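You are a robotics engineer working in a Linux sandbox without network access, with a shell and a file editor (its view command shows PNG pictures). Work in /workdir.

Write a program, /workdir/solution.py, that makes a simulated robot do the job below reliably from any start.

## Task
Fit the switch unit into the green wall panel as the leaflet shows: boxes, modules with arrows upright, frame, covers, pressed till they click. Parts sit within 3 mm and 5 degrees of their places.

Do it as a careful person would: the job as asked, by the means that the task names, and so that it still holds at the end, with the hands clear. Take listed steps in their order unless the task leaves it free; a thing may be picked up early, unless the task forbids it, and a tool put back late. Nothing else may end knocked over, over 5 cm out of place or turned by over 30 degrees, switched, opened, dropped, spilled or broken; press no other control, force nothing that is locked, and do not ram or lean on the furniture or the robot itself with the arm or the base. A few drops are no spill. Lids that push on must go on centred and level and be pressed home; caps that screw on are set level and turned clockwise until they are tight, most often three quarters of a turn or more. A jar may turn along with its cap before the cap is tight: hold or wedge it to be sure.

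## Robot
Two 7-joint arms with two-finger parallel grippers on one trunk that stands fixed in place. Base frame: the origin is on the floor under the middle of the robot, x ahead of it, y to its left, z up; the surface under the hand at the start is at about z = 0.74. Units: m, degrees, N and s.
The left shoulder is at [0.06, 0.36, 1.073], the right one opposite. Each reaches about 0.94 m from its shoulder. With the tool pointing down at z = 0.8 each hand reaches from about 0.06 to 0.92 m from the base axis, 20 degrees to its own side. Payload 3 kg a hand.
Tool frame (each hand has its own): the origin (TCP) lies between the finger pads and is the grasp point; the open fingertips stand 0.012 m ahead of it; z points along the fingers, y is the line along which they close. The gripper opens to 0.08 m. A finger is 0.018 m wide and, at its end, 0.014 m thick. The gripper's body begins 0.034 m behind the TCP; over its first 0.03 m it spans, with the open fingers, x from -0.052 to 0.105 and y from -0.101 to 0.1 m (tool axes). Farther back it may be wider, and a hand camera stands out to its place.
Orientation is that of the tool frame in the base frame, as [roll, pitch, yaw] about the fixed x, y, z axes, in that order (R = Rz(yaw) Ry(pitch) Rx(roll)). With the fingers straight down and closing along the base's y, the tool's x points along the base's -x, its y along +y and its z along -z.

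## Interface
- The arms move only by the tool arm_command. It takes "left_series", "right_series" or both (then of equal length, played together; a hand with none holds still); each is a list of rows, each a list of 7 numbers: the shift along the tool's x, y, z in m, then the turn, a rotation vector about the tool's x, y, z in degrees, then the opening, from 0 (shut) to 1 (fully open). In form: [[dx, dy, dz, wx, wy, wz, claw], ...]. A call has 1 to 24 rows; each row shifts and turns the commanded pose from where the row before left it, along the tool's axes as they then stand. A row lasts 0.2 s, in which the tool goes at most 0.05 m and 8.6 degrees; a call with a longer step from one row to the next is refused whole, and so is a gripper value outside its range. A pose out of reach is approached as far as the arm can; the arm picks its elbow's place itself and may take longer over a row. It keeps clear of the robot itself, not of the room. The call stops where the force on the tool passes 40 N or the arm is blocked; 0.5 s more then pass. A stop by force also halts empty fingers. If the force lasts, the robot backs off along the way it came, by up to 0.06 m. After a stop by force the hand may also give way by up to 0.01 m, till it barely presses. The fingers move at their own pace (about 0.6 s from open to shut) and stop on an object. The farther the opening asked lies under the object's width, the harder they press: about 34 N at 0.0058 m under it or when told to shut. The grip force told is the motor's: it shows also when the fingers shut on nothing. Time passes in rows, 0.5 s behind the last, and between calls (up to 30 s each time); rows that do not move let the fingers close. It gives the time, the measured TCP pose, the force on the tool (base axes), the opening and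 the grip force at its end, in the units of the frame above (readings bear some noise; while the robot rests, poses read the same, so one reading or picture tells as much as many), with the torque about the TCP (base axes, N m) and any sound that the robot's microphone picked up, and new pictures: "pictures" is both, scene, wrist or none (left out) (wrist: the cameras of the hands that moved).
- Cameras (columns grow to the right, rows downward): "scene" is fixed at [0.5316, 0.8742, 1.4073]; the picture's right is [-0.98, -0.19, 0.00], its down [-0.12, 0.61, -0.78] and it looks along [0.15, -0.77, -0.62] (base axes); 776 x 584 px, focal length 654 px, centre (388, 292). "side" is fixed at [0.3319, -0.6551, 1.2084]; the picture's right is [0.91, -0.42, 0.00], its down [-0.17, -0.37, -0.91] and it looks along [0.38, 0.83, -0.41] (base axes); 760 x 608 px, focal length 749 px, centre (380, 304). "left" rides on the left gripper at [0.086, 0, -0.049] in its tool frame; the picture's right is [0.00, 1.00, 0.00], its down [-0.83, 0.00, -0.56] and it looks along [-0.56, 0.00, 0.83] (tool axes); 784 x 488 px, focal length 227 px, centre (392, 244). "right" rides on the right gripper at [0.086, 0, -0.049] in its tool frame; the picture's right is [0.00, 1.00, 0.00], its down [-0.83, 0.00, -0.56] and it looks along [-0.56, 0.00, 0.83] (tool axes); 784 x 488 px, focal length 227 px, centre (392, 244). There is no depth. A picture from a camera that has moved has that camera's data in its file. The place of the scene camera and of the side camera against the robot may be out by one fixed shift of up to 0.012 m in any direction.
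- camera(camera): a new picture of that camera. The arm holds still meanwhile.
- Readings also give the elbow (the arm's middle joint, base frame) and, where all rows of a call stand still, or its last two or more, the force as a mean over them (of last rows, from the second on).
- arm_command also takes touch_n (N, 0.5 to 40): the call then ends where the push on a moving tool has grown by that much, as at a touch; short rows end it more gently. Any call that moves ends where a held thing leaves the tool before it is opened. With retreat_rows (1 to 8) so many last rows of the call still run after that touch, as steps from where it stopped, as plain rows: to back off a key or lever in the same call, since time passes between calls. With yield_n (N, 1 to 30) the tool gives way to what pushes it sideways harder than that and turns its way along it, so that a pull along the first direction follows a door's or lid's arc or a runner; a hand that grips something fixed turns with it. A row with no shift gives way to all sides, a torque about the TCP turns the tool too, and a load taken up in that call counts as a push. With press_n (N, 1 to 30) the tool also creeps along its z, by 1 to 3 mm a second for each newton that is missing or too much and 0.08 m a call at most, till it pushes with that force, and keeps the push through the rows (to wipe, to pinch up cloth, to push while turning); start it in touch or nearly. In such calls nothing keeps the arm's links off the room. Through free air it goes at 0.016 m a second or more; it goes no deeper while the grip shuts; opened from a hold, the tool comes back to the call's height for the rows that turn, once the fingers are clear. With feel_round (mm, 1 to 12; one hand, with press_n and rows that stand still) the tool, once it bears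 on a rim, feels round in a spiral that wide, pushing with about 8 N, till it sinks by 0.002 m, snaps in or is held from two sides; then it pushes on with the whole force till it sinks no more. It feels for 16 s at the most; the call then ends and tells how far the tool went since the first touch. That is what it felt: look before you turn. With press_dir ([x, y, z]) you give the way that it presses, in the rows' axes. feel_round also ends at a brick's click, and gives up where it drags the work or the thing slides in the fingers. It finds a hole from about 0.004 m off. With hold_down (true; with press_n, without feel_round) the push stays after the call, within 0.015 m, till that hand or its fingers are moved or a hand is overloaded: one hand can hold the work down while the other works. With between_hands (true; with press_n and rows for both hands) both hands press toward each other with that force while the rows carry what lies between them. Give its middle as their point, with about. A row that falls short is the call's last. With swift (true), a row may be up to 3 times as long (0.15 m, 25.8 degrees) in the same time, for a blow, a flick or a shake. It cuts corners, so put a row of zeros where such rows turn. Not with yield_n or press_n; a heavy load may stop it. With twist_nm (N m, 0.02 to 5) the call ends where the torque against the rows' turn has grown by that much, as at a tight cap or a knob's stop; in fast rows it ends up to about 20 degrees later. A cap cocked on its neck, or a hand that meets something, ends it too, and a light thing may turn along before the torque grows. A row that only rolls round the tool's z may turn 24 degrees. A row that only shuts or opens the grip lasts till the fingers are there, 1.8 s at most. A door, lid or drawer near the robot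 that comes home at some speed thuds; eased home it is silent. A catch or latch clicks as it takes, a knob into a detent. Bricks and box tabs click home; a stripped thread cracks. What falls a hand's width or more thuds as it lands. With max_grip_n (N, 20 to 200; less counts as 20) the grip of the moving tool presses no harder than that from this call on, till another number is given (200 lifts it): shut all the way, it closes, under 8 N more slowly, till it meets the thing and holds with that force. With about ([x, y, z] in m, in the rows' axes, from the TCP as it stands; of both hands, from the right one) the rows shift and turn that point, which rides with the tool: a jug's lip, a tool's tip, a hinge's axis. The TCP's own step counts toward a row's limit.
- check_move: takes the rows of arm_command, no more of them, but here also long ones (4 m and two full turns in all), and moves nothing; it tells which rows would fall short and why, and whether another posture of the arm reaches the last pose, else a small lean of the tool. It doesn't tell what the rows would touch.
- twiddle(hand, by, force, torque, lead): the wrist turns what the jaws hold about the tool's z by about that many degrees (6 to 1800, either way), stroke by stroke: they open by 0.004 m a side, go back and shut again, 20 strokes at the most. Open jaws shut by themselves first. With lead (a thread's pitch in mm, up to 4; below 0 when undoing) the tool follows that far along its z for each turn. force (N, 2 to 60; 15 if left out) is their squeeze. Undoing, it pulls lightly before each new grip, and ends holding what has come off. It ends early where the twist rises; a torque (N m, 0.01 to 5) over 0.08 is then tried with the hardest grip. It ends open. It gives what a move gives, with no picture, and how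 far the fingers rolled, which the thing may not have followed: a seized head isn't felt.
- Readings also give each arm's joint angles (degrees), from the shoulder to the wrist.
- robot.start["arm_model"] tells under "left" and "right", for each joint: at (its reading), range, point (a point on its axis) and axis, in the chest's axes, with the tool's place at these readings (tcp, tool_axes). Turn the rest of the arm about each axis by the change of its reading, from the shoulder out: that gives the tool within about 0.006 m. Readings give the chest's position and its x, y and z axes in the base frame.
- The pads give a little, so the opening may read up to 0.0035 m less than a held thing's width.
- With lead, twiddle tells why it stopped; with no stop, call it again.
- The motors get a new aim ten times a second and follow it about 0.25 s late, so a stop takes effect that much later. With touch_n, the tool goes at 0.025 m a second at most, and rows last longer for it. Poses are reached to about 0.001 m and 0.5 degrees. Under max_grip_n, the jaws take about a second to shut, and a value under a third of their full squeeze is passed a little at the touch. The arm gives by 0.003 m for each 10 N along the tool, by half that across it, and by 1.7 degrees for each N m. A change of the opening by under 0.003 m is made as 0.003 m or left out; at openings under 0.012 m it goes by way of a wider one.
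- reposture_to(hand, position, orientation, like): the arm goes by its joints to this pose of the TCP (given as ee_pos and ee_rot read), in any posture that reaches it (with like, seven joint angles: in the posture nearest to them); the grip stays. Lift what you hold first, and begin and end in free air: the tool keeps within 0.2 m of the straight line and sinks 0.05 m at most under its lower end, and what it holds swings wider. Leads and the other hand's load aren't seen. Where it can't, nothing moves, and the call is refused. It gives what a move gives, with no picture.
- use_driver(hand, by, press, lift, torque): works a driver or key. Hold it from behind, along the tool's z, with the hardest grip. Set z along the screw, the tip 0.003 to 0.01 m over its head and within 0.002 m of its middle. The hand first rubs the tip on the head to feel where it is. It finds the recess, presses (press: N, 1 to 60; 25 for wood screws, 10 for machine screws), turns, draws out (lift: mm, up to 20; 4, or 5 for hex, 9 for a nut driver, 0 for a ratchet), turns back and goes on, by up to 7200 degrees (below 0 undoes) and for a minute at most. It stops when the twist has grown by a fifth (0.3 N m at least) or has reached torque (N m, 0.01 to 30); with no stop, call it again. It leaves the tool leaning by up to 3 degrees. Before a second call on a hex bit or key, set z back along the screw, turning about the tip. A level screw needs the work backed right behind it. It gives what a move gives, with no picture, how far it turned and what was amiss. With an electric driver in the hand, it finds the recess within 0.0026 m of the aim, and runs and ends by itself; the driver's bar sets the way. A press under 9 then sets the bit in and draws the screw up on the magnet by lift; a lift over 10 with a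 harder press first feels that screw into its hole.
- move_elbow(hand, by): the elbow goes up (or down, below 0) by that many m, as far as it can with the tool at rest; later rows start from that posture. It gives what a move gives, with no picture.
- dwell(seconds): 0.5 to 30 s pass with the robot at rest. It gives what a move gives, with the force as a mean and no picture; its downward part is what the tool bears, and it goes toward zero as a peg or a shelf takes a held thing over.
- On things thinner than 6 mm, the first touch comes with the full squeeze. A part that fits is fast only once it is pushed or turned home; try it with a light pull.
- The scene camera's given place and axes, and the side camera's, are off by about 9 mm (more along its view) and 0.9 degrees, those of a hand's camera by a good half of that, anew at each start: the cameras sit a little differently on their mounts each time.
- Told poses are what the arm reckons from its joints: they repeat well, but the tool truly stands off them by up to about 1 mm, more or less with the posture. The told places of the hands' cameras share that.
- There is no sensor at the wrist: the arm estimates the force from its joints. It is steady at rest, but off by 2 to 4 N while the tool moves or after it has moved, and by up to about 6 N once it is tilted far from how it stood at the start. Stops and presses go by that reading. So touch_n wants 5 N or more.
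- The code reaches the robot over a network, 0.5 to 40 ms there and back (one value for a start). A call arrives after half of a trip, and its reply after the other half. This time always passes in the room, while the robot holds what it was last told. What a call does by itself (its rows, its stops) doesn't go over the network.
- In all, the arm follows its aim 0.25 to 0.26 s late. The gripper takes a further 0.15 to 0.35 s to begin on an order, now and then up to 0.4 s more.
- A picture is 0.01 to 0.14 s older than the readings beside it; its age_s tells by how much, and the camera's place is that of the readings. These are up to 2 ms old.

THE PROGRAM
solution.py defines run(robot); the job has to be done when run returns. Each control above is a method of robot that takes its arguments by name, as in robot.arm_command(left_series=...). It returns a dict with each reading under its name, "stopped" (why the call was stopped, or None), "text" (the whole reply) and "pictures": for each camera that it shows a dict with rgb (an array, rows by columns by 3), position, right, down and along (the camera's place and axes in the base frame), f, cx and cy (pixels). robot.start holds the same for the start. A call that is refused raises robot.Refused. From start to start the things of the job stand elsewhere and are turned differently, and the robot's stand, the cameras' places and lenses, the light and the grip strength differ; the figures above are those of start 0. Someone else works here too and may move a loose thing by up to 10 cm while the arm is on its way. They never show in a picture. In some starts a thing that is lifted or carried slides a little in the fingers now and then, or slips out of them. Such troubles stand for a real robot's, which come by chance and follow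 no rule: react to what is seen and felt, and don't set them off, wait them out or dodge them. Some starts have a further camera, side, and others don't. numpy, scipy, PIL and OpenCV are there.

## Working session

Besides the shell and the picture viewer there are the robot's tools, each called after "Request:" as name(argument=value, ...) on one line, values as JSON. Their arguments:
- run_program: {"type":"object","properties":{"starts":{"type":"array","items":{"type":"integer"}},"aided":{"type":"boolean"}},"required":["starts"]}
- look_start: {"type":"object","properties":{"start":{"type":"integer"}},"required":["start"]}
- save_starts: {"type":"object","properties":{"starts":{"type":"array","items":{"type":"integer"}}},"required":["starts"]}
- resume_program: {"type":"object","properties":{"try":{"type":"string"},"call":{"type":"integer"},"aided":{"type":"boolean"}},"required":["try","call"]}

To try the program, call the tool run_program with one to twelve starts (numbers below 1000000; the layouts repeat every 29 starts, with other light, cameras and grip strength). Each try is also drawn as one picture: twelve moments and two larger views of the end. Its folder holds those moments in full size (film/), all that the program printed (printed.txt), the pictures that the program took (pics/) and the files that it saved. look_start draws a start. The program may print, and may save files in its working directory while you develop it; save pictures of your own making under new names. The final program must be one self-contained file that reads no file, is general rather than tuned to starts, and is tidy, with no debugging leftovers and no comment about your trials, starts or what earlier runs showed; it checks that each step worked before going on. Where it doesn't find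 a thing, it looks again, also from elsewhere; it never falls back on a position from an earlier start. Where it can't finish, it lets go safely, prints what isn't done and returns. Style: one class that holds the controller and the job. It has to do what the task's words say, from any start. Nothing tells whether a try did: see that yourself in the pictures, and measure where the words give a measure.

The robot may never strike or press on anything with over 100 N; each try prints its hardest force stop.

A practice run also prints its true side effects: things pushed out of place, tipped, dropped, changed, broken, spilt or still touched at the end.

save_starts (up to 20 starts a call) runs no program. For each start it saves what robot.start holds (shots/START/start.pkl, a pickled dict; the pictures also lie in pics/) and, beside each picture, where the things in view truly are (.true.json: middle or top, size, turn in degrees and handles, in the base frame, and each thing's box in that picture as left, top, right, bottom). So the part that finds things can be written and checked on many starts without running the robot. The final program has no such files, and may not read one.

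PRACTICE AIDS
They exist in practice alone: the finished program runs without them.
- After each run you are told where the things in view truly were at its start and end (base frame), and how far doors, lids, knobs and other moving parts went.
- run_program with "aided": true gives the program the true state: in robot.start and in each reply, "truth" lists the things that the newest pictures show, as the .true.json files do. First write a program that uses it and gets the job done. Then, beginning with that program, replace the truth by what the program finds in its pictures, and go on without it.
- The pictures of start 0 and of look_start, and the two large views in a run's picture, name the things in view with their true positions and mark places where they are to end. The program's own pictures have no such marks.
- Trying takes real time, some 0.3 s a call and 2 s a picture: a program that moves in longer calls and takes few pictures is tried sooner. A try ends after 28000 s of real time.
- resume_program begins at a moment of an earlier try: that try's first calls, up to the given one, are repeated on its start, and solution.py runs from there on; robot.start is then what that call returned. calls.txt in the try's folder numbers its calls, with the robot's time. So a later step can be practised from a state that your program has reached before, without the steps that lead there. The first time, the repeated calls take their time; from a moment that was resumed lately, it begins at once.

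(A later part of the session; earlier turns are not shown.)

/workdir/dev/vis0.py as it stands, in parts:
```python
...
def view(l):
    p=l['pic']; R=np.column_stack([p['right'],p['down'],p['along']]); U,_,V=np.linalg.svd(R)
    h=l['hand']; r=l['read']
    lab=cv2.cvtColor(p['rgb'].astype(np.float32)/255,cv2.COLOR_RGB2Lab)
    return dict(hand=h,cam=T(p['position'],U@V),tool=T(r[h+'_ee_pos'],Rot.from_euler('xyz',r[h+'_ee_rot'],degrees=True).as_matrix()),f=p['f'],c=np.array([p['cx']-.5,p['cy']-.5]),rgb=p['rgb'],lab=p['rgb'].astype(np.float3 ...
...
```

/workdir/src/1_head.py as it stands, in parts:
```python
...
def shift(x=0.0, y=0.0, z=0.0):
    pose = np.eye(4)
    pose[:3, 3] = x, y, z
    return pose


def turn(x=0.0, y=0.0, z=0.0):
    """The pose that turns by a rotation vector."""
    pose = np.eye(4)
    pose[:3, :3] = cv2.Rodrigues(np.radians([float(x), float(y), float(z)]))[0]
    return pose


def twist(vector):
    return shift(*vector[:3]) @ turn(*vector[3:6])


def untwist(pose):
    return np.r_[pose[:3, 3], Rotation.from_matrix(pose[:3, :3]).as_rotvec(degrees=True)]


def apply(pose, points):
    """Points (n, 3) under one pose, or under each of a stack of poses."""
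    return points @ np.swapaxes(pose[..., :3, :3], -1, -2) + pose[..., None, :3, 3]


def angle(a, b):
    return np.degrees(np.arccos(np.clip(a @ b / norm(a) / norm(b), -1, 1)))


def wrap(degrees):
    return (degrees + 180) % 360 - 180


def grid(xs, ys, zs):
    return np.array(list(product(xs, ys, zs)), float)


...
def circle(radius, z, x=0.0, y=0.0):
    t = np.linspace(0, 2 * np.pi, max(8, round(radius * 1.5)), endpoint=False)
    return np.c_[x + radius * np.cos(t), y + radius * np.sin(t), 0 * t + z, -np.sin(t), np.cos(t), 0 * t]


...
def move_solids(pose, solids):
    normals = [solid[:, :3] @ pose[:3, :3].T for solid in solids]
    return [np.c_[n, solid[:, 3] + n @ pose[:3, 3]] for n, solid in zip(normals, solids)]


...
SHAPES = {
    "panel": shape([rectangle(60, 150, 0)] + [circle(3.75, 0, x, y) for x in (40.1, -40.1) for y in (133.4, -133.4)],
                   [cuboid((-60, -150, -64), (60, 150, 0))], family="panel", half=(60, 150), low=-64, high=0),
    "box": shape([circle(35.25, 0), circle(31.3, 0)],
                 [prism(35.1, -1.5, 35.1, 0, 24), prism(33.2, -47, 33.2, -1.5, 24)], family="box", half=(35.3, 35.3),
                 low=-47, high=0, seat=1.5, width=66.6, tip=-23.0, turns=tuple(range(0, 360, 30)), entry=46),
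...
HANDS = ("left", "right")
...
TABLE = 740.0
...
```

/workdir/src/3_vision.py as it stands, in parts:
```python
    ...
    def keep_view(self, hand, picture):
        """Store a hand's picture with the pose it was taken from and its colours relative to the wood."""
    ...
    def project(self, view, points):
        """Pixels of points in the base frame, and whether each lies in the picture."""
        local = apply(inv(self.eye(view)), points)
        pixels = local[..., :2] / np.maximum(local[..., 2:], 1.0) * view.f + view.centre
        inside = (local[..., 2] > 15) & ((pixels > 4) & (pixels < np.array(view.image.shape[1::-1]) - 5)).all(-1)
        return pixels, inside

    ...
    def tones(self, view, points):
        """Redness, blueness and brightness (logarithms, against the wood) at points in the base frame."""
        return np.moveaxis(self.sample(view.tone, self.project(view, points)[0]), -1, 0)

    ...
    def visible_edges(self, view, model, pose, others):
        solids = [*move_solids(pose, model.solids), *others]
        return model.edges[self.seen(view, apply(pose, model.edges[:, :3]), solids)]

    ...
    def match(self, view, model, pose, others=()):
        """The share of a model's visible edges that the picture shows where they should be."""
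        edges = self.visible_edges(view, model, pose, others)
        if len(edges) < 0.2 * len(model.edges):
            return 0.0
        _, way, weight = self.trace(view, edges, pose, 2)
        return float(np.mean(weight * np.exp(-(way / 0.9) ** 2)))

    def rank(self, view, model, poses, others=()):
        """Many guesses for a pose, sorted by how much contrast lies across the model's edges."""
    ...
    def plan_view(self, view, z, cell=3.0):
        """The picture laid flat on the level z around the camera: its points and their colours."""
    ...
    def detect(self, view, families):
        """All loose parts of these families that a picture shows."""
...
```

View /workdir/start0/pics/000_scene.png

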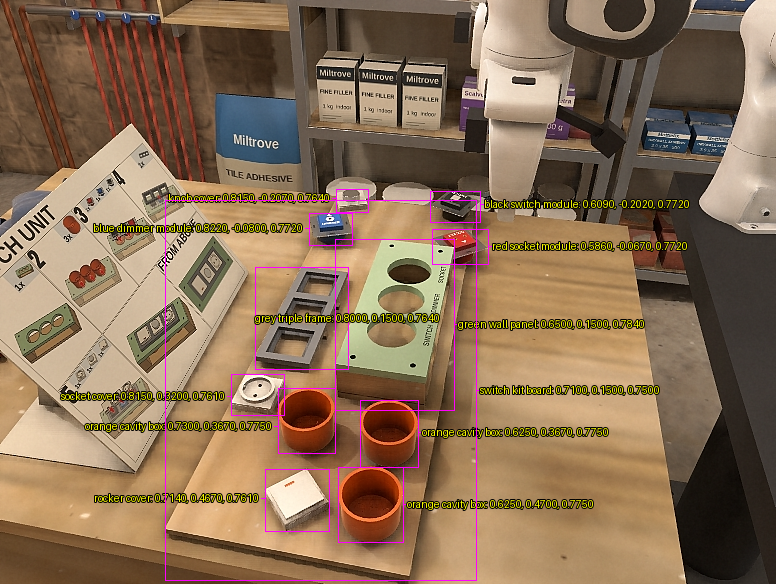

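View /workdir/start0/pics/000_side.png

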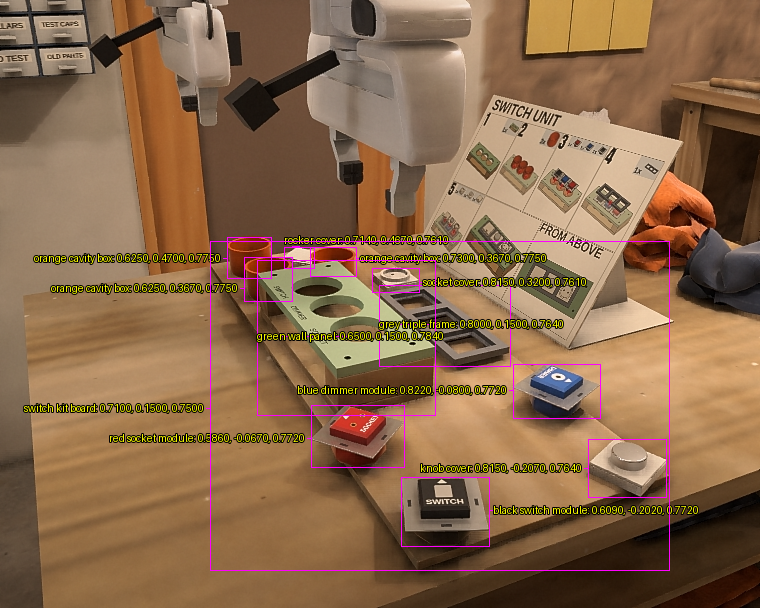

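```bash
cd /workdir && cat > src/2_motion.py <<'EOF'


class Trouble(Exception):
    """A step did not go as it should."""


class Fitter:
    """Controls both arms and does the job."""

    def __init__(self, robot):
        self.robot, self.reply = robot, robot.start
        self.aim = {hand: self.tool(hand) for hand in HANDS}      # the commanded poses
        self.claw = {hand: self.opening(hand) for hand in HANDS}
        self.mount = {hand: CAMERA for hand in HANDS}
        self.wood = {}
        self.view = self.panel = self.leaflet = self.held = None
        self.loose, self.fitted, self.bumps = [], [], []

    # ------------------------------------------------------------ readings and moves

    def tool(self, hand):
        pose = shift(*1000 * np.array(self.reply[hand + "_ee_pos"]))
        pose[:3, :3] = Rotation.from_euler("xyz", self.reply[hand + "_ee_rot"], degrees=True).as_matrix()
        return pose

    def opening(self, hand):
        return 1000 * self.reply[hand + "_opening"]

    def force(self, hand):
        return np.array(self.reply[hand + "_force"])

    def shoulder(self, hand):
        offset = np.array([60, 360 * SIDE[hand], 0])
        return 1000 * np.array(self.robot.start["chest position"]) + offset

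    def bearing(self, hand, pose):
        x, y = (pose[:3, 3] - self.shoulder(hand))[:2]
        return np.degrees(np.arctan2(y, x))

    def roll(self, hand, pose):
        """About where the last joint stands at a pose."""
        middle = np.mean(ROLL)
        return wrap(SIDE[hand] * (heading(pose) - self.bearing(hand, pose)) - middle) + middle

    def slack(self, hand, pose):
        """How far a pose lies within the arm's stretch and the last joint's range."""
        wrist = pose[:3, 3] - WRIST[0] * pose[:3, 2] - self.shoulder(hand)
        along = wrist @ pose[:3, 2]
        across = norm(wrist - along * pose[:3, 2])
        roll = self.roll(hand, pose)
        return min(ARM - np.hypot(along, across - WRIST[1]), roll - ROLL[0] - 8, ROLL[1] - 8 - roll)

    def path(self, hand, start, goal, step=40.0):
        """Poses a row apart on the straight way to a goal, turning the way that the last joint allows."""
        yaws = [self.bearing(hand, pose) + SIDE[hand] * self.roll(hand, pose) for pose in (start, goal)]
        yaw = yaws[1] - yaws[0]
        tilt = untwist(inv(start) @ turn(z=-yaw) @ goal)[3:]
        way = goal[:3, 3] - start[:3, 3]
        count = int(max(norm(way) / step, (abs(yaw) + norm(tilt)) / 8)) + 1
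        poses = []
        for share in np.arange(1, count + 1) / count:
            poses.append(turn(z=share * yaw) @ start @ turn(*share * tilt))
            poses[-1][:3, 3] = start[:3, 3] + share * way
        return poses

    def send(self, hand, poses, look=False, **options):
        """Run through poses; returns why the arm was stopped, or None."""
        poses = list(poses) + [poses[-1]] * look
        while poses:
            part, poses, start = poses[:24], poses[24:], self.aim[hand]
            steps = [untwist(inv(a) @ b) for a, b in zip([start, *part], part)]
            rows = [[*(step[:3] / 1000).tolist(), *step[3:].tolist(), self.claw[hand] / 80] for step in steps]
            pictures = {"pictures": "wrist"} if look and not poses else {}
            self.reply = self.robot.arm_command(**{hand + "_series": rows}, **options, **pictures)
            self.aim[hand] = part[-1]
            if self.reply["stopped"]:
                self.aim[hand] = self.tool(hand)
                return self.reply["stopped"]
        if look:
            self.keep_view(hand, self.reply["pictures"][hand])
        return None

    def move(self, hand, *goals, step=40.0, look=False, **options):
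        """Go through free air by way of the goals."""
        poses = [self.aim[hand]]
        for goal in goals:
            poses += self.path(hand, poses[-1], goal, step)
        stopped = self.send(hand, poses[1:], look, **options)
        if stopped:
            raise Trouble(f"the {hand} hand was stopped: {stopped}")
        miss = untwist(inv(self.aim[hand]) @ self.tool(hand))
        if norm(miss[:3]) > 6 or norm(miss[3:]) > 3:
            self.aim[hand] = self.tool(hand)
            raise Trouble(f"the {hand} hand fell short of its goal")
        self.aim[hand] = self.aim[hand] @ twist(miss / 2)

    def feel(self, hand, goal, step=5.0):
        """Go slowly to a goal, or till the hand touches something; returns how far short of it the hand stands."""
        stopped = self.send(hand, self.path(hand, self.aim[hand], goal, step), touch_n=6)
        return norm(self.tool(hand)[:3, 3] - goal[:3, 3]) if stopped else 0.0

    def grip(self, hand, width):
        self.claw[hand] = float(np.clip(width, 0, 80))
        self.send(hand, [self.aim[hand]] * 2)

    def look(self, hand):
        if self.send(hand, [self.aim[hand]], look=True):
            raise Trouble(f"the {hand} hand could not hold still")
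        return self.view

EOF
python3 - <<'EOF'
import pickle
L=pickle.load(open('/workdir/runs/004_start1/log.pkl','rb'))
for e in L[:3]: print({k:v for k,v in e['pic'].items() if k!='rgb'})
S=pickle.load(open('/workdir/shots/5/start.pkl','rb'))
print(S.keys()); print(S['text'])
import numpy as np
for i in range(0,40,3):
    S=pickle.load(open(f'/workdir/shots/{i}/start.pkl','rb')); print(i,S['left_ee_pos'],S['left_ee_rot'],S['right_ee_pos'],S['chest position'],[(k,round(p['f'],1),p['rgb'].shape) for k,p in S['pictures'].items() if k in('left','right')])
EOF
```

```text
{'position': array([ 4.372e-01, -5.000e-04,  9.813e-01]), 'right': array([1.0e-04, 1.0e+00, 1.4e-03]), 'down': array([ 0.8264, -0.0009,  0.5631]), 'along': array([ 0.5631,  0.001 , -0.8264]), 'f': 227.2, 'cx': 392.0, 'cy': 244.0, 'age_s': 0.043}
{'position': array([5.121e-01, 2.000e-04, 9.719e-01]), 'right': array([-8.e-04,  1.e+00, -1.e-03]), 'down': array([0.9702, 0.001 , 0.2424]), 'along': array([ 2.424e-01, -8.000e-04, -9.702e-01]), 'f': 227.2, 'cx': 392.0, 'cy': 244.0, 'age_s': 0.019}
{'position': array([ 5.0800e-01, -6.0000e-04,  1.0633e+00]), 'right': array([-0.0023,  1.    ,  0.0027]), 'down': array([0.9862, 0.0019, 0.166 ]), 'along': array([ 0.166 ,  0.003 , -0.9862]), 'f': 227.2, 'cx': 392.0, 'cy': 244.0, 'age_s': 0.038}
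dict_keys(['stopped', 'text', 'time', 'left_ee_pos', 'left_ee_rot', 'left_force', 'left_moment', 'left_opening', 'left_grip_force', 'left_joint angles', 'left_elbow', 'right_ee_pos', 'right_ee_rot', 'right_force', 'right_moment', 'right_opening', 'right_grip_force', 'right_joint angles', 'right_elbow', 'chest position', 'chest axes', 'pictures', 'arm_model'])
time: 0.0
left_ee_pos: [0.6128, 0.1059, 1.0272]
left_ee_rot: [-180.0, 0.0, 180.0]
left_force: [0.0, 0.0, 0.0]
left_moment: [0.0, 0.0, 0.0]
left_opening: 0.0799
left_grip_force: 0.1
left_joint angles: [19.5, 12.7, 5.6, 108.7, -1.4, 58.7, 25.6]
left_elbow: [0.1979, 0.3028, 1.3628]
right_ee_pos: [0.4626, -0.2843, 1.0724]
right_ee_rot: [180.0, 0.0, -180.0]
right_force: [0.0, 0.0, 0.0]
right_moment: [0.0, 0.0, 0.0]
right_opening: 0.0799
right_grip_force: 0.0
right_joint angles: [5.2, -24.2, 5.1, 143.3, 2.4, 60.8, 8.7]
right_elbow: [0.0049, -0.358, 1.395]
chest position: [0.0001, -0.0002, 1.073]
chest axes: [[1.0, -0.0002, 0.0], [0.0002, 1.0, 0.0], [0.0, 0.0, 1.0]]
0 [0.5168, 0.2321, 1.0611] [-180.0, 0.0, -180.0] [0.5725, -0.1402, 1.0573] [0.0, 0.0, 1.073] [('right', 227.2, (488, 784, 3)), ('left', 227.2, (488, 784, 3))]
3 [0.5627, 0.2023, 1.101] [-180.0, 0.0, 180.0] [0.5201, -0.3441, 1.0431] [-0.0001, 0.0, 1.073] [('right', 227.2, (488, 784, 3)), ('left', 227.2, (488, 784, 3))]
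6 [0.4862, 0.3849, 1.0797] [-180.0, -0.1, 180.0] [0.4073, -0.0498, 1.054] [0.0002, -0.0002, 1.0731] [('right', 227.2, (488, 784, 3)), ('left', 227.2, (488, 784, 3))]
9 [0.5507, 0.2634, 1.0948] [-180.0, 0.0, -180.0] [0.5581, -0.299, 1.0985] [0.0001, -0.0001, 1.073] [('right', 227.2, (488, 784, 3)), ('left', 227.2, (488, 784, 3))]
12 [0.5705, 0.2529, 1.0789] [-179.9, 0.1, -180.0] [0.6721, -0.152, 1.0683] [0.0, -0.0, 1.073] [('right', 227.2, (488, 784, 3)), ('left', 227.2, (488, 784, 3))]
15 [0.5104, 0.1453, 1.0605] [180.0, 0.0, -180.0] [0.5711, -0.3883, 1.0645] [0.0001, -0.0001, 1.0729] [('right', 227.2, (488, 784, 3)), ('left', 227.2, (488, 784, 3))]
18 [0.5117, 0.1011, 1.0572] [-180.0, 0.0, -180.0] [0.5435, -0.3197, 1.0662] [0.0002, -0.0, 1.0731] [('right', 227.2, (488, 784, 3)), ('left', 227.2, (488, 784, 3))]
21 [0.6041, 0.1608, 1.046] [-180.0, -0.1, 179.9] [0.4862, -0.2296, 1.0542] [0.0002, 0.0001, 1.073] [('right', 227.2, (488, 784, 3)), ('left', 227.2, (488, 784, 3))]
24 [0.4903, 0.2735, 1.0508] [-179.9, 0.1, -179.9] [0.6008, -0.1801, 1.0952] [0.0, 0.0001, 1.073] [('right', 227.2, (488, 784, 3)), ('left', 227.2, (488, 784, 3))]
27 [0.596, 0.2467, 1.0512] [180.0, 0.0, 179.9] [0.5075, -0.1804, 1.1173] [-0.0, 0.0001, 1.073] [('right', 227.2, (488, 784, 3)), ('left', 227.2, (488, 784, 3))]
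30 [0.5945, 0.2233, 1.0748] [-180.0, 0.0, 180.0] [0.5979, -0.326, 1.0539] [0.0001, -0.0, 1.073] [('right', 227.2, (488, 784, 3)), ('left', 227.2, (488, 784, 3))]
33 [0.5933, 0.2187, 1.0477] [-180.0, 0.0, 179.8] [0.4742, -0.2502, 1.0146] [0.0, -0.0001, 1.0729] [('right', 227.2, (488, 784, 3)), ('left', 227.2, (488, 784, 3))]
36 [0.5075, 0.1483, 1.0791] [-180.0, 0.0, 179.9] [0.5124, -0.1934, 1.026] [-0.0002, -0.0001, 1.0729] [('right', 227.2, (488, 784, 3)), ('left', 227.2, (488, 784, 3))]
39 [0.4764, 0.2198, 1.0601] [180.0, 0.0, 180.0] [0.6455, -0.2144, 1.0318] [0.0001, 0.0002, 1.0729] [('right', 227.2, (488, 784, 3)), ('left', 227.2, (488, 784, 3))]
```

```bash
cd /workdir && python3 - <<'EOF'
p='src/1_head.py'; s=open(p).read()
s=s.replace('''def grid(xs''','''def heading(pose):
    """How far a part or a hand is turned about the vertical."""
    return np.degrees(np.arctan2(-pose[0, 1], pose[1, 1]))


def grid(xs''')
open(p,'w').write(s)
EOF
cat > src/4_survey.py <<'EOF'

    def solids_of(self, part):
        return move_solids(part.pose, SHAPES[part.name].solids)

    def spot_panel(self, view):
        """The panel's pose from its green face, with its lettering toward -x; None if it is not in view."""
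        model, level = SHAPES["panel"], TABLE + 76
        points, colours = self.plan_view(view, level)
        mask = cv2.morphologyEx(colours.green.astype(np.uint8), cv2.MORPH_OPEN, np.ones((2, 2)))
        count, labels = cv2.connectedComponents(cv2.morphologyEx(mask, cv2.MORPH_CLOSE, np.ones((5, 5))))
        best, others = (0.45, None), [solid for part in self.fitted for solid in self.solids_of(part)]
        for label in range(1, count):
            if np.sum(labels == label) < 600:
                continue
            middle, size, yaw = cv2.minAreaRect(points[labels == label][:, :2].astype(np.float32))
            yaw = wrap(2 * (yaw + 90 * (size[0] > size[1]))) / 2
            base = shift(*middle, level) @ turn(z=yaw)
            guesses = [base @ shift(x, y) @ turn(z=spin) for x, y, spin in grid(range(-9, 10, 3), range(-60, 61, 4), (-3, 0, 3))]
            pose = self.fit([view], model, self.rank(view, model, guesses, others)[0], (10, 10, 10, 2, 2, 5), others=others)
            best = max(best, (self.match(view, model, pose, others), pose), key=lambda item: item[0])
        if best[1] is None:
            return None
        strips = [apply(best[1], grid([x - 3, x, x + 3], range(-95, 96, 2), [0])) for x in (-48, 48)]
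        ink = [np.mean(self.tones(view, strip)[2] < np.median(self.tones(view, strip)[2]) - 0.2) for strip in strips]
        return best[1] @ turn(z=180 * (ink[1] > ink[0] + 0.2))
EOF
cat > dev/build.py <<'EOF'
import glob,sys
src=''.join(open(f).read() for f in sorted(glob.glob('/workdir/src/[0-9]*.py')))
open('/workdir/dev/sol.py','w').write(src)
EOF
cat > dev/off.py <<'EOF'
import sys,pickle,json,time; sys.path.insert(0,'/workdir/dev')
import build
import numpy as np, cv2
from sol import *
np.set_printoptions(precision=2,suppress=True,linewidth=170)
NAMES={'grey triple frame':'frame','orange cavity box':'box','black switch module':'switch module','blue dimmer module':'dimmer module','red socket module':'socket module','green wall panel':'panel'}
def fitter(start):
    return Fitter(Record(start=start))
def view_of(F,e):
    F.reply=e['read']; return F.keep_view(e['hand'],e['pic'])
def truths(T):
    out=[]
    for t in T or []:
        n=NAMES.get(t['name'],t['name'])
        out.append(Record(name=n,c=1000*np.array(t['centre']),yaw=wrap(t['yaw']+90),tilt=t['tilt'],z=1000*np.array(t['foot_top_z'])))
    return out
def middle(p):
    m=SHAPES[p.name]; return apply(p.pose,np.array([[0,0,(m.low+m.high)/2]]))[0]
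def draw(F,view,parts,scale=2,crop=None):
    im=(np.exp(view.image)-40).clip(0,255).astype(np.uint8)[...,::-1]
    im=cv2.resize(im,None,fx=scale,fy=scale,interpolation=cv2.INTER_CUBIC)
    for p in parts:
        e=F.visible_edges(view,SHAPES[p.name],p.pose,[s for q in parts if q is not p for s in F.solids_of(q)])
        if len(e):
            for u in F.project(view,apply(p.pose,e[:,:3]))[0]:
                cv2.circle(im,tuple(np.round(((u+.5)*scale-.5)*8).astype(int).tolist()),8,(255,0,255),-1,cv2.LINE_AA,3)
    if crop: im=im[crop[1]*scale:crop[3]*scale,crop[0]*scale:crop[2]*scale]
    return im
EOF
cat > dev/t1.py <<'EOF'
from off import *
for i in range(40):
    S=pickle.load(open(f'/workdir/shots/{i}/start.pkl','rb')); F=fitter(S)
    T=truths(json.load(open(f'/workdir/shots/{i}/pics/000_scene.true.json'))['things']); tp=[t for t in T if t.name=='panel'][0]
    out=''
    for h in HANDS:
        t0=time.time(); v=F.keep_view(h,S['pictures'][h]); p=F.spot_panel(v)
        out+=f' | {h} {F.wood[h]} '+('None' if p is None else f'{p[:3,3]-tp.c-[0,0,32]} {heading(p):.1f} m{F.match(v,SHAPES["panel"],p):.2f}')+f' {time.time()-t0:.1f}s'
    print(i,out)
EOF
cd dev && python3 t1.py
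```

```text
0  | left [ 0.14 -0.32  4.96] [ 0.53 -3.31  2.91] 0.1 m0.98 0.2s | right [ 0.22 -0.36  4.9 ] [  5.82 -10.1   -7.04] 0.1 m0.87 0.2s
1  | left [ 0.18 -0.35  4.96] [-10.93   1.42   1.97] -0.2 m0.72 0.1s | right [ 0.22 -0.36  4.86] [-4.66 -1.09  6.32] 0.1 m0.99 0.2s
2  | left [ 0.15 -0.31  4.66] [-3.39 -3.7  -0.03] -0.2 m0.93 0.2s | right [ 0.24 -0.36  4.69] [-7.68  2.92 11.03] 0.4 m0.96 0.2s
3  | left [ 0.21 -0.34  4.7 ] [-1.55  2.73  2.31] 0.3 m0.97 0.2s | right [ 0.19 -0.32  4.81] [-3.58  0.03  3.98] -0.1 m0.91 0.2s
4  | left [ 0.21 -0.36  4.75] [ 6.71 -9.35  5.52] 0.5 m0.95 0.1s | right [ 0.12 -0.32  4.69] [-2.01  8.95  5.93] -0.1 m0.97 0.1s
5  | left [ 0.21 -0.37  4.7 ] [-9.86 -1.46  7.93] 0.1 m0.95 0.2s | right [ 0.18 -0.36  4.73] [ 0.89 -1.38  8.23] 0.2 m0.91 0.2s
6  | left [ 0.21 -0.36  4.65] [-2.69  5.57 -0.8 ] 1.1 m0.95 0.2s | right [ 0.21 -0.37  4.55] [ 4.91 -2.27  3.56] 0.0 m0.96 0.2s
7  | left [ 0.23 -0.35  4.68] [ 4.3   3.52 -7.01] -0.0 m0.94 0.2s | right [ 0.23 -0.36  4.75] [-2.77  0.24 -0.88] 0.2 m0.96 0.2s
8  | left [ 0.21 -0.36  4.9 ] [-0.47  1.97  5.5 ] 0.3 m0.95 0.1s | right [ 0.23 -0.36  4.84] [ 8.58 -3.59 -2.31] -0.2 m0.95 0.2s
9  | left [ 0.2  -0.31  4.75] [3.   2.16 2.67] -0.1 m0.96 0.2s | right [ 0.22 -0.33  4.67] [ 3.34  0.97 -1.55] 0.5 m0.96 0.2s
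10  | left [ 0.2  -0.35  4.69] [ 1.18 -1.18 -6.09] 0.5 m0.95 0.2s | right [ 0.21 -0.36  4.74] [ -2.49   4.04 -11.08] 1.1 m0.66 0.2s
11  | left [ 0.2  -0.35  4.82] [ 2.5  -5.79 -3.22] -0.2 m0.99 0.2s | right [ 0.22 -0.35  4.82] [-0.99 -8.97 -3.67] -0.4 m0.95 0.2s
12  | left [ 0.2  -0.36  4.86] [ 0.85 -0.94 -1.41] 0.3 m0.95 0.2s | right [ 0.21 -0.36  4.71] [ 6.73 -7.9  -8.34] 0.4 m0.84 0.2s
13  | left [ 0.24 -0.34  4.64] [-3.43  2.2  -1.99] -0.5 m0.97 0.1s | right [ 0.25 -0.36  4.71] [ 2.29 -0.61 -5.27] 0.1 m0.83 0.2s
14  | left [ 0.21 -0.36  4.64] [-1.55 -0.24  3.82] -0.3 m0.95 0.2s | right [ 0.22 -0.36  4.73] [3.23 1.01 4.18] -0.2 m0.96 0.1s
15  | left [ 0.23 -0.35  4.8 ] [ 1.38  1.17 -3.69] -0.5 m0.94 0.2s | right [ 0.21 -0.36  4.75] [  5.01 -17.19  -6.64] 0.9 m0.83 0.2s
16  | left [ 0.18 -0.35  4.81] [ 1.1  -0.47 -4.03] 0.0 m0.95 0.2s | right [ 0.17 -0.35  4.68] [-5.43 -0.73  1.79] 0.4 m0.97 0.2s
17  | left [ 0.2  -0.34  4.68] [9.8  0.47 2.01] 0.6 m0.97 0.2s | right [ 0.18 -0.33  4.68] [ 1.55 -7.37 -4.68] 0.3 m0.86 0.2s
18  | left [ 0.09 -0.33  4.61] [-8.96 -1.75  2.93] -0.3 m0.97 0.2s | right [ 0.24 -0.36  4.34] [-1.49 15.04 10.3 ] -0.8 m0.69 0.2s
19  | left [ 0.21 -0.34  4.98] [-3.98 -3.37  3.31] -0.1 m0.98 0.1s | right [ 0.22 -0.35  4.85] [-2.25  0.88 -4.76] -0.6 m0.96 0.2s
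20  | left [ 0.18 -0.32  5.01] [ 5.18  3.74 -0.53] -0.1 m0.77 0.2s | right [ 0.16 -0.31  4.61] [1.3  0.71 7.22] -0.3 m0.95 0.1s
21  | left [ 0.23 -0.35  4.71] [ 2.01 -1.2  -2.82] -0.5 m0.95 0.2s | right [ 0.22 -0.35  4.88] [ 0.99 -3.12 -1.88] -0.1 m0.96 0.2s
22  | left [ 0.26 -0.37  4.69] [-5.15  3.28  4.66] -0.5 m0.93 0.2s | right [ 0.26 -0.39  4.6 ] [ 3.06 -0.76  0.21] 0.1 m0.96 0.1s
23  | left [ 0.18 -0.31  4.81] [ 3.97  1.39 -6.4 ] -0.0 m0.96 0.2s | right [ 0.19 -0.33  4.71] [-8.19 -5.03  6.37] 0.4 m0.94 0.2s
24  | left [ 0.2  -0.35  4.88] [-0.73 -2.13  3.42] -0.0 m0.78 0.2s | right [ 0.17 -0.35  4.93] [-5.65  4.84  5.52] 0.2 m0.93 0.2s
25  | left [ 0.22 -0.31  4.82] [ 4.92 -0.34 -6.48] 0.1 m0.96 0.2s | right [ 0.25 -0.37  4.6 ] [10.45  1.36 -3.19] -0.2 m0.99 0.2s
26  | left [ 0.24 -0.32  4.78] [-0.44  5.63 -3.2 ] -0.4 m0.95 0.2s | right [ 0.26 -0.37  4.73] [ 9.42 29.98  4.89] -0.1 m0.60 0.1s
27  | left [ 0.23 -0.35  4.54] [1.81 5.41 6.29] 0.4 m0.91 0.2s | right [ 0.22 -0.34  4.84] [-5.62 -1.52 11.09] 0.7 m0.90 0.2s
28  | left [ 0.24 -0.35  4.81] [ 2.43  2.28 -0.47] 0.1 m0.89 0.2s | right [ 0.25 -0.39  4.73] [-5.21  4.27 -2.7 ] -0.1 m0.96 0.2s
29  | left [ 0.21 -0.35  4.76] [-3.48 -4.44 -6.58] 0.2 m0.97 0.2s | right [ 0.26 -0.37  4.67] [-6.45  7.47  5.11] 0.1 m0.98 0.1s
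30  | left [ 0.2  -0.34  4.64] [ 4.35  6.73 -6.48] 0.4 m0.74 0.2s | right [ 0.21 -0.34  4.73] [-1.58  3.66  1.16] -0.2 m0.97 0.2s
31  | left [ 0.25 -0.35  4.71] [-3.06  6.52 -0.61] -0.8 m0.73 0.2s | right [ 0.21 -0.35  4.7 ] [-5.55 -1.09  6.03] 0.1 m0.98 0.2s
32  | left [ 0.2  -0.34  4.86] [-1.14  3.72 -1.4 ] -0.1 m0.97 0.2s | right [ 0.21 -0.35  4.91] [ -9.89 -18.88   1.84] -0.9 m0.79 0.2s
33  | left [ 0.2  -0.34  4.69] [-3.47 -4.01  1.34] -0.0 m0.85 0.2s | right [ 0.21 -0.37  4.8 ] [ 1.19 -2.07 -5.01] -0.5 m0.96 0.1s
34  | left [ 0.19 -0.36  4.89] [ 1.73  4.74 -1.77] 1.0 m0.75 0.2s | right [ 0.19 -0.36  4.62] [-4.84  8.18  1.52] 0.4 m0.93 0.1s
35  | left [ 0.19 -0.32  4.87] [-2.05  4.09 -4.11] -0.4 m0.96 0.2s | right [ 0.19 -0.37  4.68] [-3.99  0.78 -5.99] -0.3 m0.93 0.1s
36  | left [ 0.21 -0.33  4.88] [ 1.96 -5.37 -7.87] -0.7 m0.94 0.2s | right [ 0.2  -0.33  4.8 ] [-2.47 -2.61 -4.26] -0.0 m0.95 0.1s
37  | left [ 0.17 -0.33  4.83] [ 2.92 -0.47 -0.95] 0.2 m0.95 0.2s | right [ 0.24 -0.37  4.74] [-8.97 -2.7   3.34] -1.0 m0.85 0.2s
38  | left [ 0.22 -0.35  4.79] [ 7.06  3.05 -1.98] -0.0 m0.96 0.2s | right [ 0.21 -0.37  4.68] [-1.55 -4.97 -3.85] 0.3 m0.97 0.2s
39  | left [ 0.22 -0.34  4.82] [ 8.   -2.29 -5.14] 0.2 m0.96 0.2s | right [ 0.22 -0.35  4.67] [-4.87 -4.53 -1.59] 0.5 m0.94 0.1s
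```

```bash
cd /workdir/dev && cat > t2.py <<'EOF'
from off import *
L=pickle.load(open('/workdir/runs/004_start1/log.pkl','rb'))
F=fitter(L[0]['read']); T=truths(L[0]['truth'])
for h,ids in (('left',[0,2,3,6,7]),('right',[29,31,32,35,36])):
    V=[view_of(F,L[i]) for i in ids]
    t0=time.time(); p=F.spot_panel(V[0])
    p=F.fit(V,SHAPES['panel'],p,reaches=(14,10,8,5,3,2,2,1.5,1.5),calibrate=True)
    print(h,untwist(p),untwist(inv(CAMERA)@F.mount[h]),F.mount[h][:3,3]-CAMERA[:3,3],[round(F.match(v,SHAPES['panel'],p),2) for v in V],time.time()-t0)
F.panel=Record(name='panel',pose=p)
pickle.dump((F.mount,p),open('cal1b.pkl','wb'))
for i in [2,13,17,18,21,25,26,31,42,43,46,47,50,51,54,55]:
    v=view_of(F,L[i]); t0=time.time()
    P=F.detect(v,['box','module','cover','frame'])
    print(i,L[i]['tag'],'%.1fs'%(time.time()-t0))
    for p in P:
        c=middle(p); t=min(T,key=lambda t:norm(t.c-c))
        print('    ',p.name,'%.2f'%p.score,'d %.0f'%norm(c-F.eye(v)[:3,3]),'|',t.name if t.name!=p.name else '',c-t.c,'yaw %.1f'%wrap(heading(p.pose)-t.yaw),'tilt %.1f/%d'%(angle(p.pose[:3,2],np.array([0,0,1.])),t.tilt))
EOF
python3 t2.py
```

```text
left [549.9   -0.35 816.38   0.05   0.22   0.08] [-3.49  5.58  8.37 -0.2   0.58 -0.3 ] [-9.32 -3.49  3.78] [0.95, 0.97, 0.97, 0.93, 0.95] 0.16181397438049316
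right [549.96  -0.38 815.92   0.04  -0.08  -0.16] [ 2.35  0.48  6.43 -0.07 -0.22  0.1 ] [-4.01  2.35  5.04] [0.96, 0.96, 0.94, 0.91, 0.93] 0.15211820602416992
2 panel 5.4s
     box 0.99 d 375 |  [-0.28  0.24  0.31] yaw 0.0 tilt 0.1/0
     box 0.98 d 428 |  [-0.8   0.22  0.92] yaw -0.0 tilt 0.1/0
     box 0.97 d 358 |  [-0.63 -0.26  1.11] yaw -27.0 tilt 0.2/0
     box 0.56 d 498 | rocker cover [23.54 11.16  7.44] yaw -107.8 tilt 20.3/0
     socket module 0.86 d 367 |  [-0.59 -1.85 -0.84] yaw -0.2 tilt 0.2/0
     switch module 0.81 d 414 |  [ 0.28 -1.36 -0.29] yaw 0.2 tilt 0.5/0
     switch module 0.60 d 327 | frame [-15.8   57.71  19.23] yaw -6.9 tilt 17.1/0
     switch module 0.57 d 323 | frame [-16.82 -58.18  21.02] yaw 7.6 tilt 17.4/0
     switch module 0.51 d 495 |  [-22.34 -95.64 -12.21] yaw -24.0 tilt 20.2/0
     knob cover 0.84 d 477 |  [ 0.78 -1.52 -1.08] yaw -0.3 tilt 0.9/0
     knob cover 0.49 d 577 |  [ -11.83 -132.36  -10.83] yaw -34.3 tilt 5.1/0
     rocker cover 0.91 d 479 |  [-2.52 -3.74  3.11] yaw -0.9 tilt 2.3/0
     knob cover 0.59 d 554 | switch module [  12.6  -164.97  -18.83] yaw -101.6 tilt 21.0/0
     frame 0.51 d 619 | knob cover [  11.46 -180.31   -3.2 ] yaw -32.0 tilt 0.4/0
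     frame 0.71 d 362 |  [  8.82   2.58 -13.64] yaw 1.7 tilt 4.9/0
     frame 0.91 d 345 |  [-0.23 -0.14  0.64] yaw 0.2 tilt 0.3/0
13 frame 4.6s
     dimmer module 0.84 d 262 |  [ 0.7  -1.97 -0.69] yaw -0.0 tilt 0.8/0
     switch module 0.52 d 163 | frame [-6.36 60.21 15.62] yaw 0.2 tilt 4.8/0
     socket cover 0.86 d 261 |  [-0.43 -0.64  1.32] yaw -0.0 tilt 0.0/0
     knob cover 0.57 d 263 | switch unit leaflet [ -77.13   53.83 -121.23] yaw -11.5 tilt 12.6/0
     knob cover 0.49 d 186 | frame [  8.55 -20.45 -16.38] yaw -0.0 tilt 18.1/0
     knob cover 0.58 d 173 | frame [-12.6  -57.93  -0.27] yaw 90.3 tilt 9.1/0
     knob cover 0.47 d 187 | frame [15.42 51.16 -6.85] yaw 85.7 tilt 36.3/0
     knob cover 0.46 d 295 | dimmer module [ -3.   -24.09 -26.5 ] yaw 3.1 tilt 17.8/0
     knob cover 0.53 d 184 | frame [-12.52  58.56  -9.34] yaw 0.9 tilt 12.3/0
     frame 0.93 d 166 |  [-0.16 -0.72  0.67] yaw 0.2 tilt 0.1/0
     frame 0.93 d 166 |  [-0.16 -0.72  0.67] yaw 0.2 tilt 0.1/0
17 socketc 4.4s
     box 0.94 d 166 |  [ 0.07 -0.55  0.89] yaw -0.0 tilt 0.2/0
     switch module 0.51 d 256 | frame [  6.5  -13.61  -8.1 ] yaw 90.0 tilt 1.8/0
     rocker cover 0.78 d 220 |  [ 0.4  -0.13 -0.21] yaw -0.6 tilt 1.0/0
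     socket cover 0.93 d 170 |  [ 0.11 -0.47  1.  ] yaw 0.1 tilt 0.9/0
     knob cover 0.51 d 314 | rocker cover [136.92  71.2    4.79] yaw -47.9 tilt 24.2/0
     knob cover 0.64 d 282 | socket cover [ 152.2  -102.18   -9.08] yaw -21.3 tilt 31.3/0
     knob cover 0.62 d 282 | box [81.42 75.84 -8.47] yaw 14.9 tilt 19.9/0
     frame 0.62 d 231 |  [ 0.26 12.96 -0.35] yaw 0.1 tilt 0.4/0
18 socketc 3.2s
     rocker cover 0.79 d 203 |  [ 0.2   0.53 -0.51] yaw 0.2 tilt 1.1/0
     socket cover 0.88 d 149 |  [ 0.3  -0.44  0.9 ] yaw 0.2 tilt 0.4/0
     rocker cover 0.64 d 190 | frame [-12.15  30.17   9.38] yaw 89.7 tilt 14.1/0
     knob cover 0.62 d 160 | frame [-12.37  80.65   1.24] yaw 0.1 tilt 0.3/0
     frame 0.54 d 242 |  [ -0.23 -11.89 -19.62] yaw 0.1 tilt 0.8/0
21 rocker 3.6s
     box 0.95 d 186 |  [ 0.13 -0.93  0.53] yaw -0.0 tilt 0.2/0
     switch module 0.49 d 262 | socket cover [-40.1  -76.14  15.15] yaw 151.6 tilt 10.7/0
     rocker cover 0.80 d 171 |  [ 0.21 -0.76  0.36] yaw 0.1 tilt 2.4/0
     socket cover 0.88 d 225 |  [ 0.37 -0.86  0.74] yaw 0.1 tilt 0.2/0
     rocker cover 0.57 d 292 | frame [-12.66  80.27  -4.89] yaw 89.3 tilt 8.8/0
     rocker cover 0.47 d 323 | frame [ 22.77  55.61 -17.76] yaw 90.1 tilt 1.6/0
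     knob cover 0.63 d 277 | rocker cover [105.12 161.45   2.74] yaw -51.0 tilt 3.1/0
25 box 1.6s
     box 0.97 d 206 |  [ 0.31 -0.58  0.45] yaw -27.0 tilt 0.1/0
     box 0.98 d 185 |  [ 0.26 -0.51  0.4 ] yaw 0.0 tilt 0.2/0
     box 0.60 d 259 |  [-12.51   5.05 -16.95] yaw -0.4 tilt 10.3/0
     rocker cover 0.87 d 306 |  [-2.36 -0.38  0.86] yaw -2.9 tilt 3.8/0
     knob cover 0.54 d 422 | frame [-0.95 16.93 -5.7 ] yaw 0.9 tilt 2.3/0
     frame 0.46 d 383 |  [  3.46  81.95 -10.55] yaw 178.3 tilt 4.6/0
     frame 0.45 d 363 | socket cover [ 24.88  70.17 -20.42] yaw -18.8 tilt 11.7/0
26 box 1.1s
     box 0.98 d 183 |  [ 0.31 -0.67  0.62] yaw -27.0 tilt 0.1/0
     box 0.97 d 163 |  [ 0.29 -0.53  0.52] yaw -0.0 tilt 0.0/0
     rocker cover 0.87 d 312 |  [ 1.29 -0.86 -0.99] yaw -0.2 tilt 1.1/0
31 panel 5.5s
     box 0.98 d 356 |  [0.45 0.01 0.05] yaw -27.0 tilt 0.1/0
     box 0.98 d 423 |  [ 76.18 -15.84   0.26] yaw 0.0 tilt 0.1/0
     box 0.98 d 374 |  [ 0.5  -0.56  0.18] yaw 0.0 tilt 0.2/0
     socket module 0.87 d 371 |  [-1.53 -1.39 -1.7 ] yaw -0.3 tilt 0.1/0
     switch module 0.79 d 419 |  [-1.25 -1.58 -1.06] yaw -0.1 tilt 0.4/0
     switch module 0.58 d 328 | frame [-16.78 -58.64  20.01] yaw 6.4 tilt 16.4/0
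     switch module 0.56 d 342 | frame [-7.53 60.13  8.4 ] yaw -3.7 tilt 10.8/0
     switch module 0.88 d 403 | dimmer module [ 0.05 -1.52 -1.13] yaw -0.3 tilt 0.5/0
     switch module 0.52 d 348 | frame [-2.37  6.4  -0.34] yaw 0.4 tilt 16.2/0
     rocker cover 0.87 d 483 |  [ 1.01 -1.05 -0.68] yaw -0.8 tilt 2.1/0
     knob cover 0.86 d 482 |  [-1.21 -1.43 -0.31] yaw -0.4 tilt 0.9/0
     knob cover 0.63 d 271 | frame [-43.92  10.06  64.53] yaw 90.2 tilt 1.5/0
     knob cover 0.51 d 571 | switch module [   6.18 -173.26  -26.45] yaw -106.1 tilt 5.1/0
     knob cover 0.61 d 256 | frame [-53.71 -43.93  80.08] yaw 85.1 tilt 9.5/0
     frame 0.46 d 534 | switch module [  25.37 -126.11  -29.04] yaw -14.5 tilt 2.3/0
     frame 0.91 d 348 |  [-0.18 -0.91  0.21] yaw -0.1 tilt 0.2/0
42 socket 2.8s
     socket module 0.89 d 145 |  [ 0.2  -0.32 -0.98] yaw -0.3 tilt 0.1/0
     switch module 0.47 d 176 |  [-12.3   16.56   3.87] yaw 83.6 tilt 21.8/0
     knob cover 0.49 d 284 | switch module [-116.45 -131.97  -24.68] yaw -104.2 tilt 1.3/0
     knob cover 0.66 d 128 | socket module [-5.23  7.18 15.52] yaw 90.0 tilt 7.2/0
     rocker cover 0.51 d 130 | socket module [-7.4  -5.04 12.69] yaw 179.5 tilt 5.3/0
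     knob cover 0.51 d 133 | socket module [ 9.23  3.94 12.19] yaw 1.3 tilt 10.8/0
     knob cover 0.55 d 139 | socket module [12.9  -9.63  7.39] yaw 84.2 tilt 23.6/0
43 socket 2.3s
     socket module 0.91 d 161 |  [ 1.17 -0.48 -0.89] yaw -0.1 tilt 0.3/0
     knob cover 0.56 d 255 | switch module [ 13.22  -1.95 -18.03] yaw -71.3 tilt 19.3/0
     knob cover 0.48 d 259 | switch module [-100.75 -106.42  -14.54] yaw -78.9 tilt 3.8/0
     rocker cover 0.51 d 146 | socket module [-7.91 -6.17 10.6 ] yaw 4.5 tilt 17.4/0
     rocker cover 0.47 d 162 | socket module [-5.88 12.69 -7.53] yaw 98.4 tilt 21.4/0
46 switch 4.4s
     socket module 0.93 d 193 |  [-0.14  0.42 -0.6 ] yaw -0.3 tilt 0.2/0
     switch module 0.89 d 143 |  [ 0.23 -0.52 -1.06] yaw -0.1 tilt 0.2/0
     knob cover 0.48 d 221 | switch module [-121.64 -118.58  -13.92] yaw -18.2 tilt 29.8/0
     socket cover 0.51 d 252 | switch module [ -56.29 -195.45  -11.87] yaw -107.3 tilt 17.0/0
     knob cover 0.52 d 164 | switch module [-14.88  10.44 -23.18] yaw -89.0 tilt 8.5/0
     knob cover 0.54 d 153 | switch module [  2.13  13.31 -11.11] yaw -89.8 tilt 11.2/0
47 switch 2.8s
     socket module 0.83 d 170 |  [ 0.23  0.76 -0.44] yaw -0.1 tilt 0.2/0
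     switch module 0.52 d 155 |  [-4.26 -1.73 -0.42] yaw 90.3 tilt 1.8/0
     knob cover 0.79 d 189 | switch module [ 30.65  -0.9  -14.89] yaw -90.8 tilt 1.3/0
     knob cover 0.56 d 218 | switch module [ -37.7  -163.16   -4.61] yaw -111.3 tilt 13.9/0
     knob cover 0.66 d 207 | switch module [ -81.28 -157.23   -8.93] yaw -103.8 tilt 20.6/0
     frame 0.46 d 228 | switch module [ -73.21 -177.59  -16.17] yaw -16.4 tilt 0.4/0
50 dimmer 4.6s
     dimmer module 0.89 d 142 |  [ 0.18 -0.62 -0.62] yaw -0.7 tilt 0.2/0
     switch module 0.45 d 256 | frame [-4.73 -2.39 -6.06] yaw 89.9 tilt 1.6/0
     knob cover 0.89 d 196 |  [-0.16 -1.27 -0.5 ] yaw -0.7 tilt 0.5/0
     knob cover 0.47 d 310 | frame [123.88  23.6   -0.39] yaw 11.0 tilt 10.4/0
     knob cover 0.63 d 265 |  [-95.26 -82.34   2.54] yaw -59.3 tilt 9.6/0
     knob cover 0.54 d 157 | dimmer module [-10.34  -1.61 -17.19] yaw -1.4 tilt 10.5/0
     knob cover 0.52 d 320 |  [   1.2  -144.85  -22.3 ] yaw -47.4 tilt 2.2/0
     knob cover 0.55 d 239 | frame [-12.59 -18.89   0.14] yaw 0.2 tilt 3.0/0
51 dimmer 3.7s
     dimmer module 0.92 d 159 |  [ 1.11 -0.32 -0.99] yaw -0.4 tilt 0.2/0
     switch module 0.56 d 215 | frame [ -2.89 -73.28  -6.42] yaw 89.9 tilt 0.2/0
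     knob cover 0.65 d 203 |  [-0.35  0.92  0.61] yaw -1.8 tilt 2.2/0
     knob cover 0.56 d 262 |  [-26.13 -89.6   -2.88] yaw -31.7 tilt 1.0/0
     knob cover 0.53 d 276 | frame [ -0.86   3.82 -16.76] yaw 0.2 tilt 2.2/0
     knob cover 0.50 d 253 | frame [ 17.3  -27.38  -3.23] yaw 72.5 tilt 22.8/0
     knob cover 0.52 d 181 | dimmer module [  7.23  16.02 -22.92] yaw 2.5 tilt 13.3/0
     knob cover 0.50 d 179 | dimmer module [  5.22 -16.22 -22.25] yaw 86.2 tilt 13.1/0
     frame 0.48 d 238 |  [  8.68 -56.75 -17.09] yaw -1.0 tilt 1.9/0
54 knob 2.9s
     dimmer module 0.83 d 172 |  [ 0.45  0.69 -0.55] yaw -0.5 tilt 0.1/0
     knob cover 0.90 d 130 |  [-0.23 -0.32 -0.15] yaw -0.5 tilt 0.7/0
     socket cover 0.50 d 221 | knob cover [ -67.02 -170.78   -1.7 ] yaw -56.2 tilt 16.6/0
     rocker cover 0.45 d 237 | knob cover [  27.26 -182.11  -12.81] yaw -55.7 tilt 18.3/0
     knob cover 0.54 d 222 |  [ -10.51 -175.85   -4.79] yaw -56.6 tilt 18.5/0
     knob cover 0.52 d 207 | dimmer module [ -8.97  37.66 -13.97] yaw -0.9 tilt 1.4/0
     frame 0.46 d 223 | knob cover [ -53.51 -171.03   -7.5 ] yaw 31.3 tilt 1.5/0
55 knob 2.1s
     dimmer module 0.87 d 189 |  [ 1.23  0.82 -0.48] yaw -0.5 tilt 0.2/0
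     knob cover 0.89 d 149 |  [ 0.39 -0.35 -0.06] yaw -0.4 tilt 0.6/0
     knob cover 0.50 d 198 |  [ -50.1  -150.01   -4.94] yaw -48.2 tilt 17.4/0
     knob cover 0.54 d 232 | dimmer module [ 19.45  27.26 -29.18] yaw -1.7 tilt 2.3/0
     knob cover 0.53 d 214 | dimmer module [30.81  5.5  -7.87] yaw -0.6 tilt 1.2/0
```

```bash
cd /workdir/dev && cat > t3.py <<'EOF'
from off import *
L=pickle.load(open('/workdir/runs/004_start1/log.pkl','rb'))
F=fitter(L[0]['read']); F.mount,p=pickle.load(open('cal1b.pkl','rb'))
ims=[]
for i in map(int,sys.argv[1:]):
    v=view_of(F,L[i]); c=F.colours(*np.moveaxis(v.tone,-1,0))
    im=np.zeros(v.tone.shape,np.uint8)
    for n,col in dict(wood=(60,90,120),plain=(128,128,128),white=(255,255,255),black=(60,0,60),green=(0,200,0),blue=(255,60,0),orange=(0,130,255),red=(0,0,255)).items(): im[getattr(c,n)]=col
    ims.append(np.hstack([L[i]['pic']['rgb'][...,::-1],im]))
cv2.imwrite('/workdir/view/a.png',np.vstack(ims))
EOF
python3 t3.py 31 47 17
```

```text
(no output)
```

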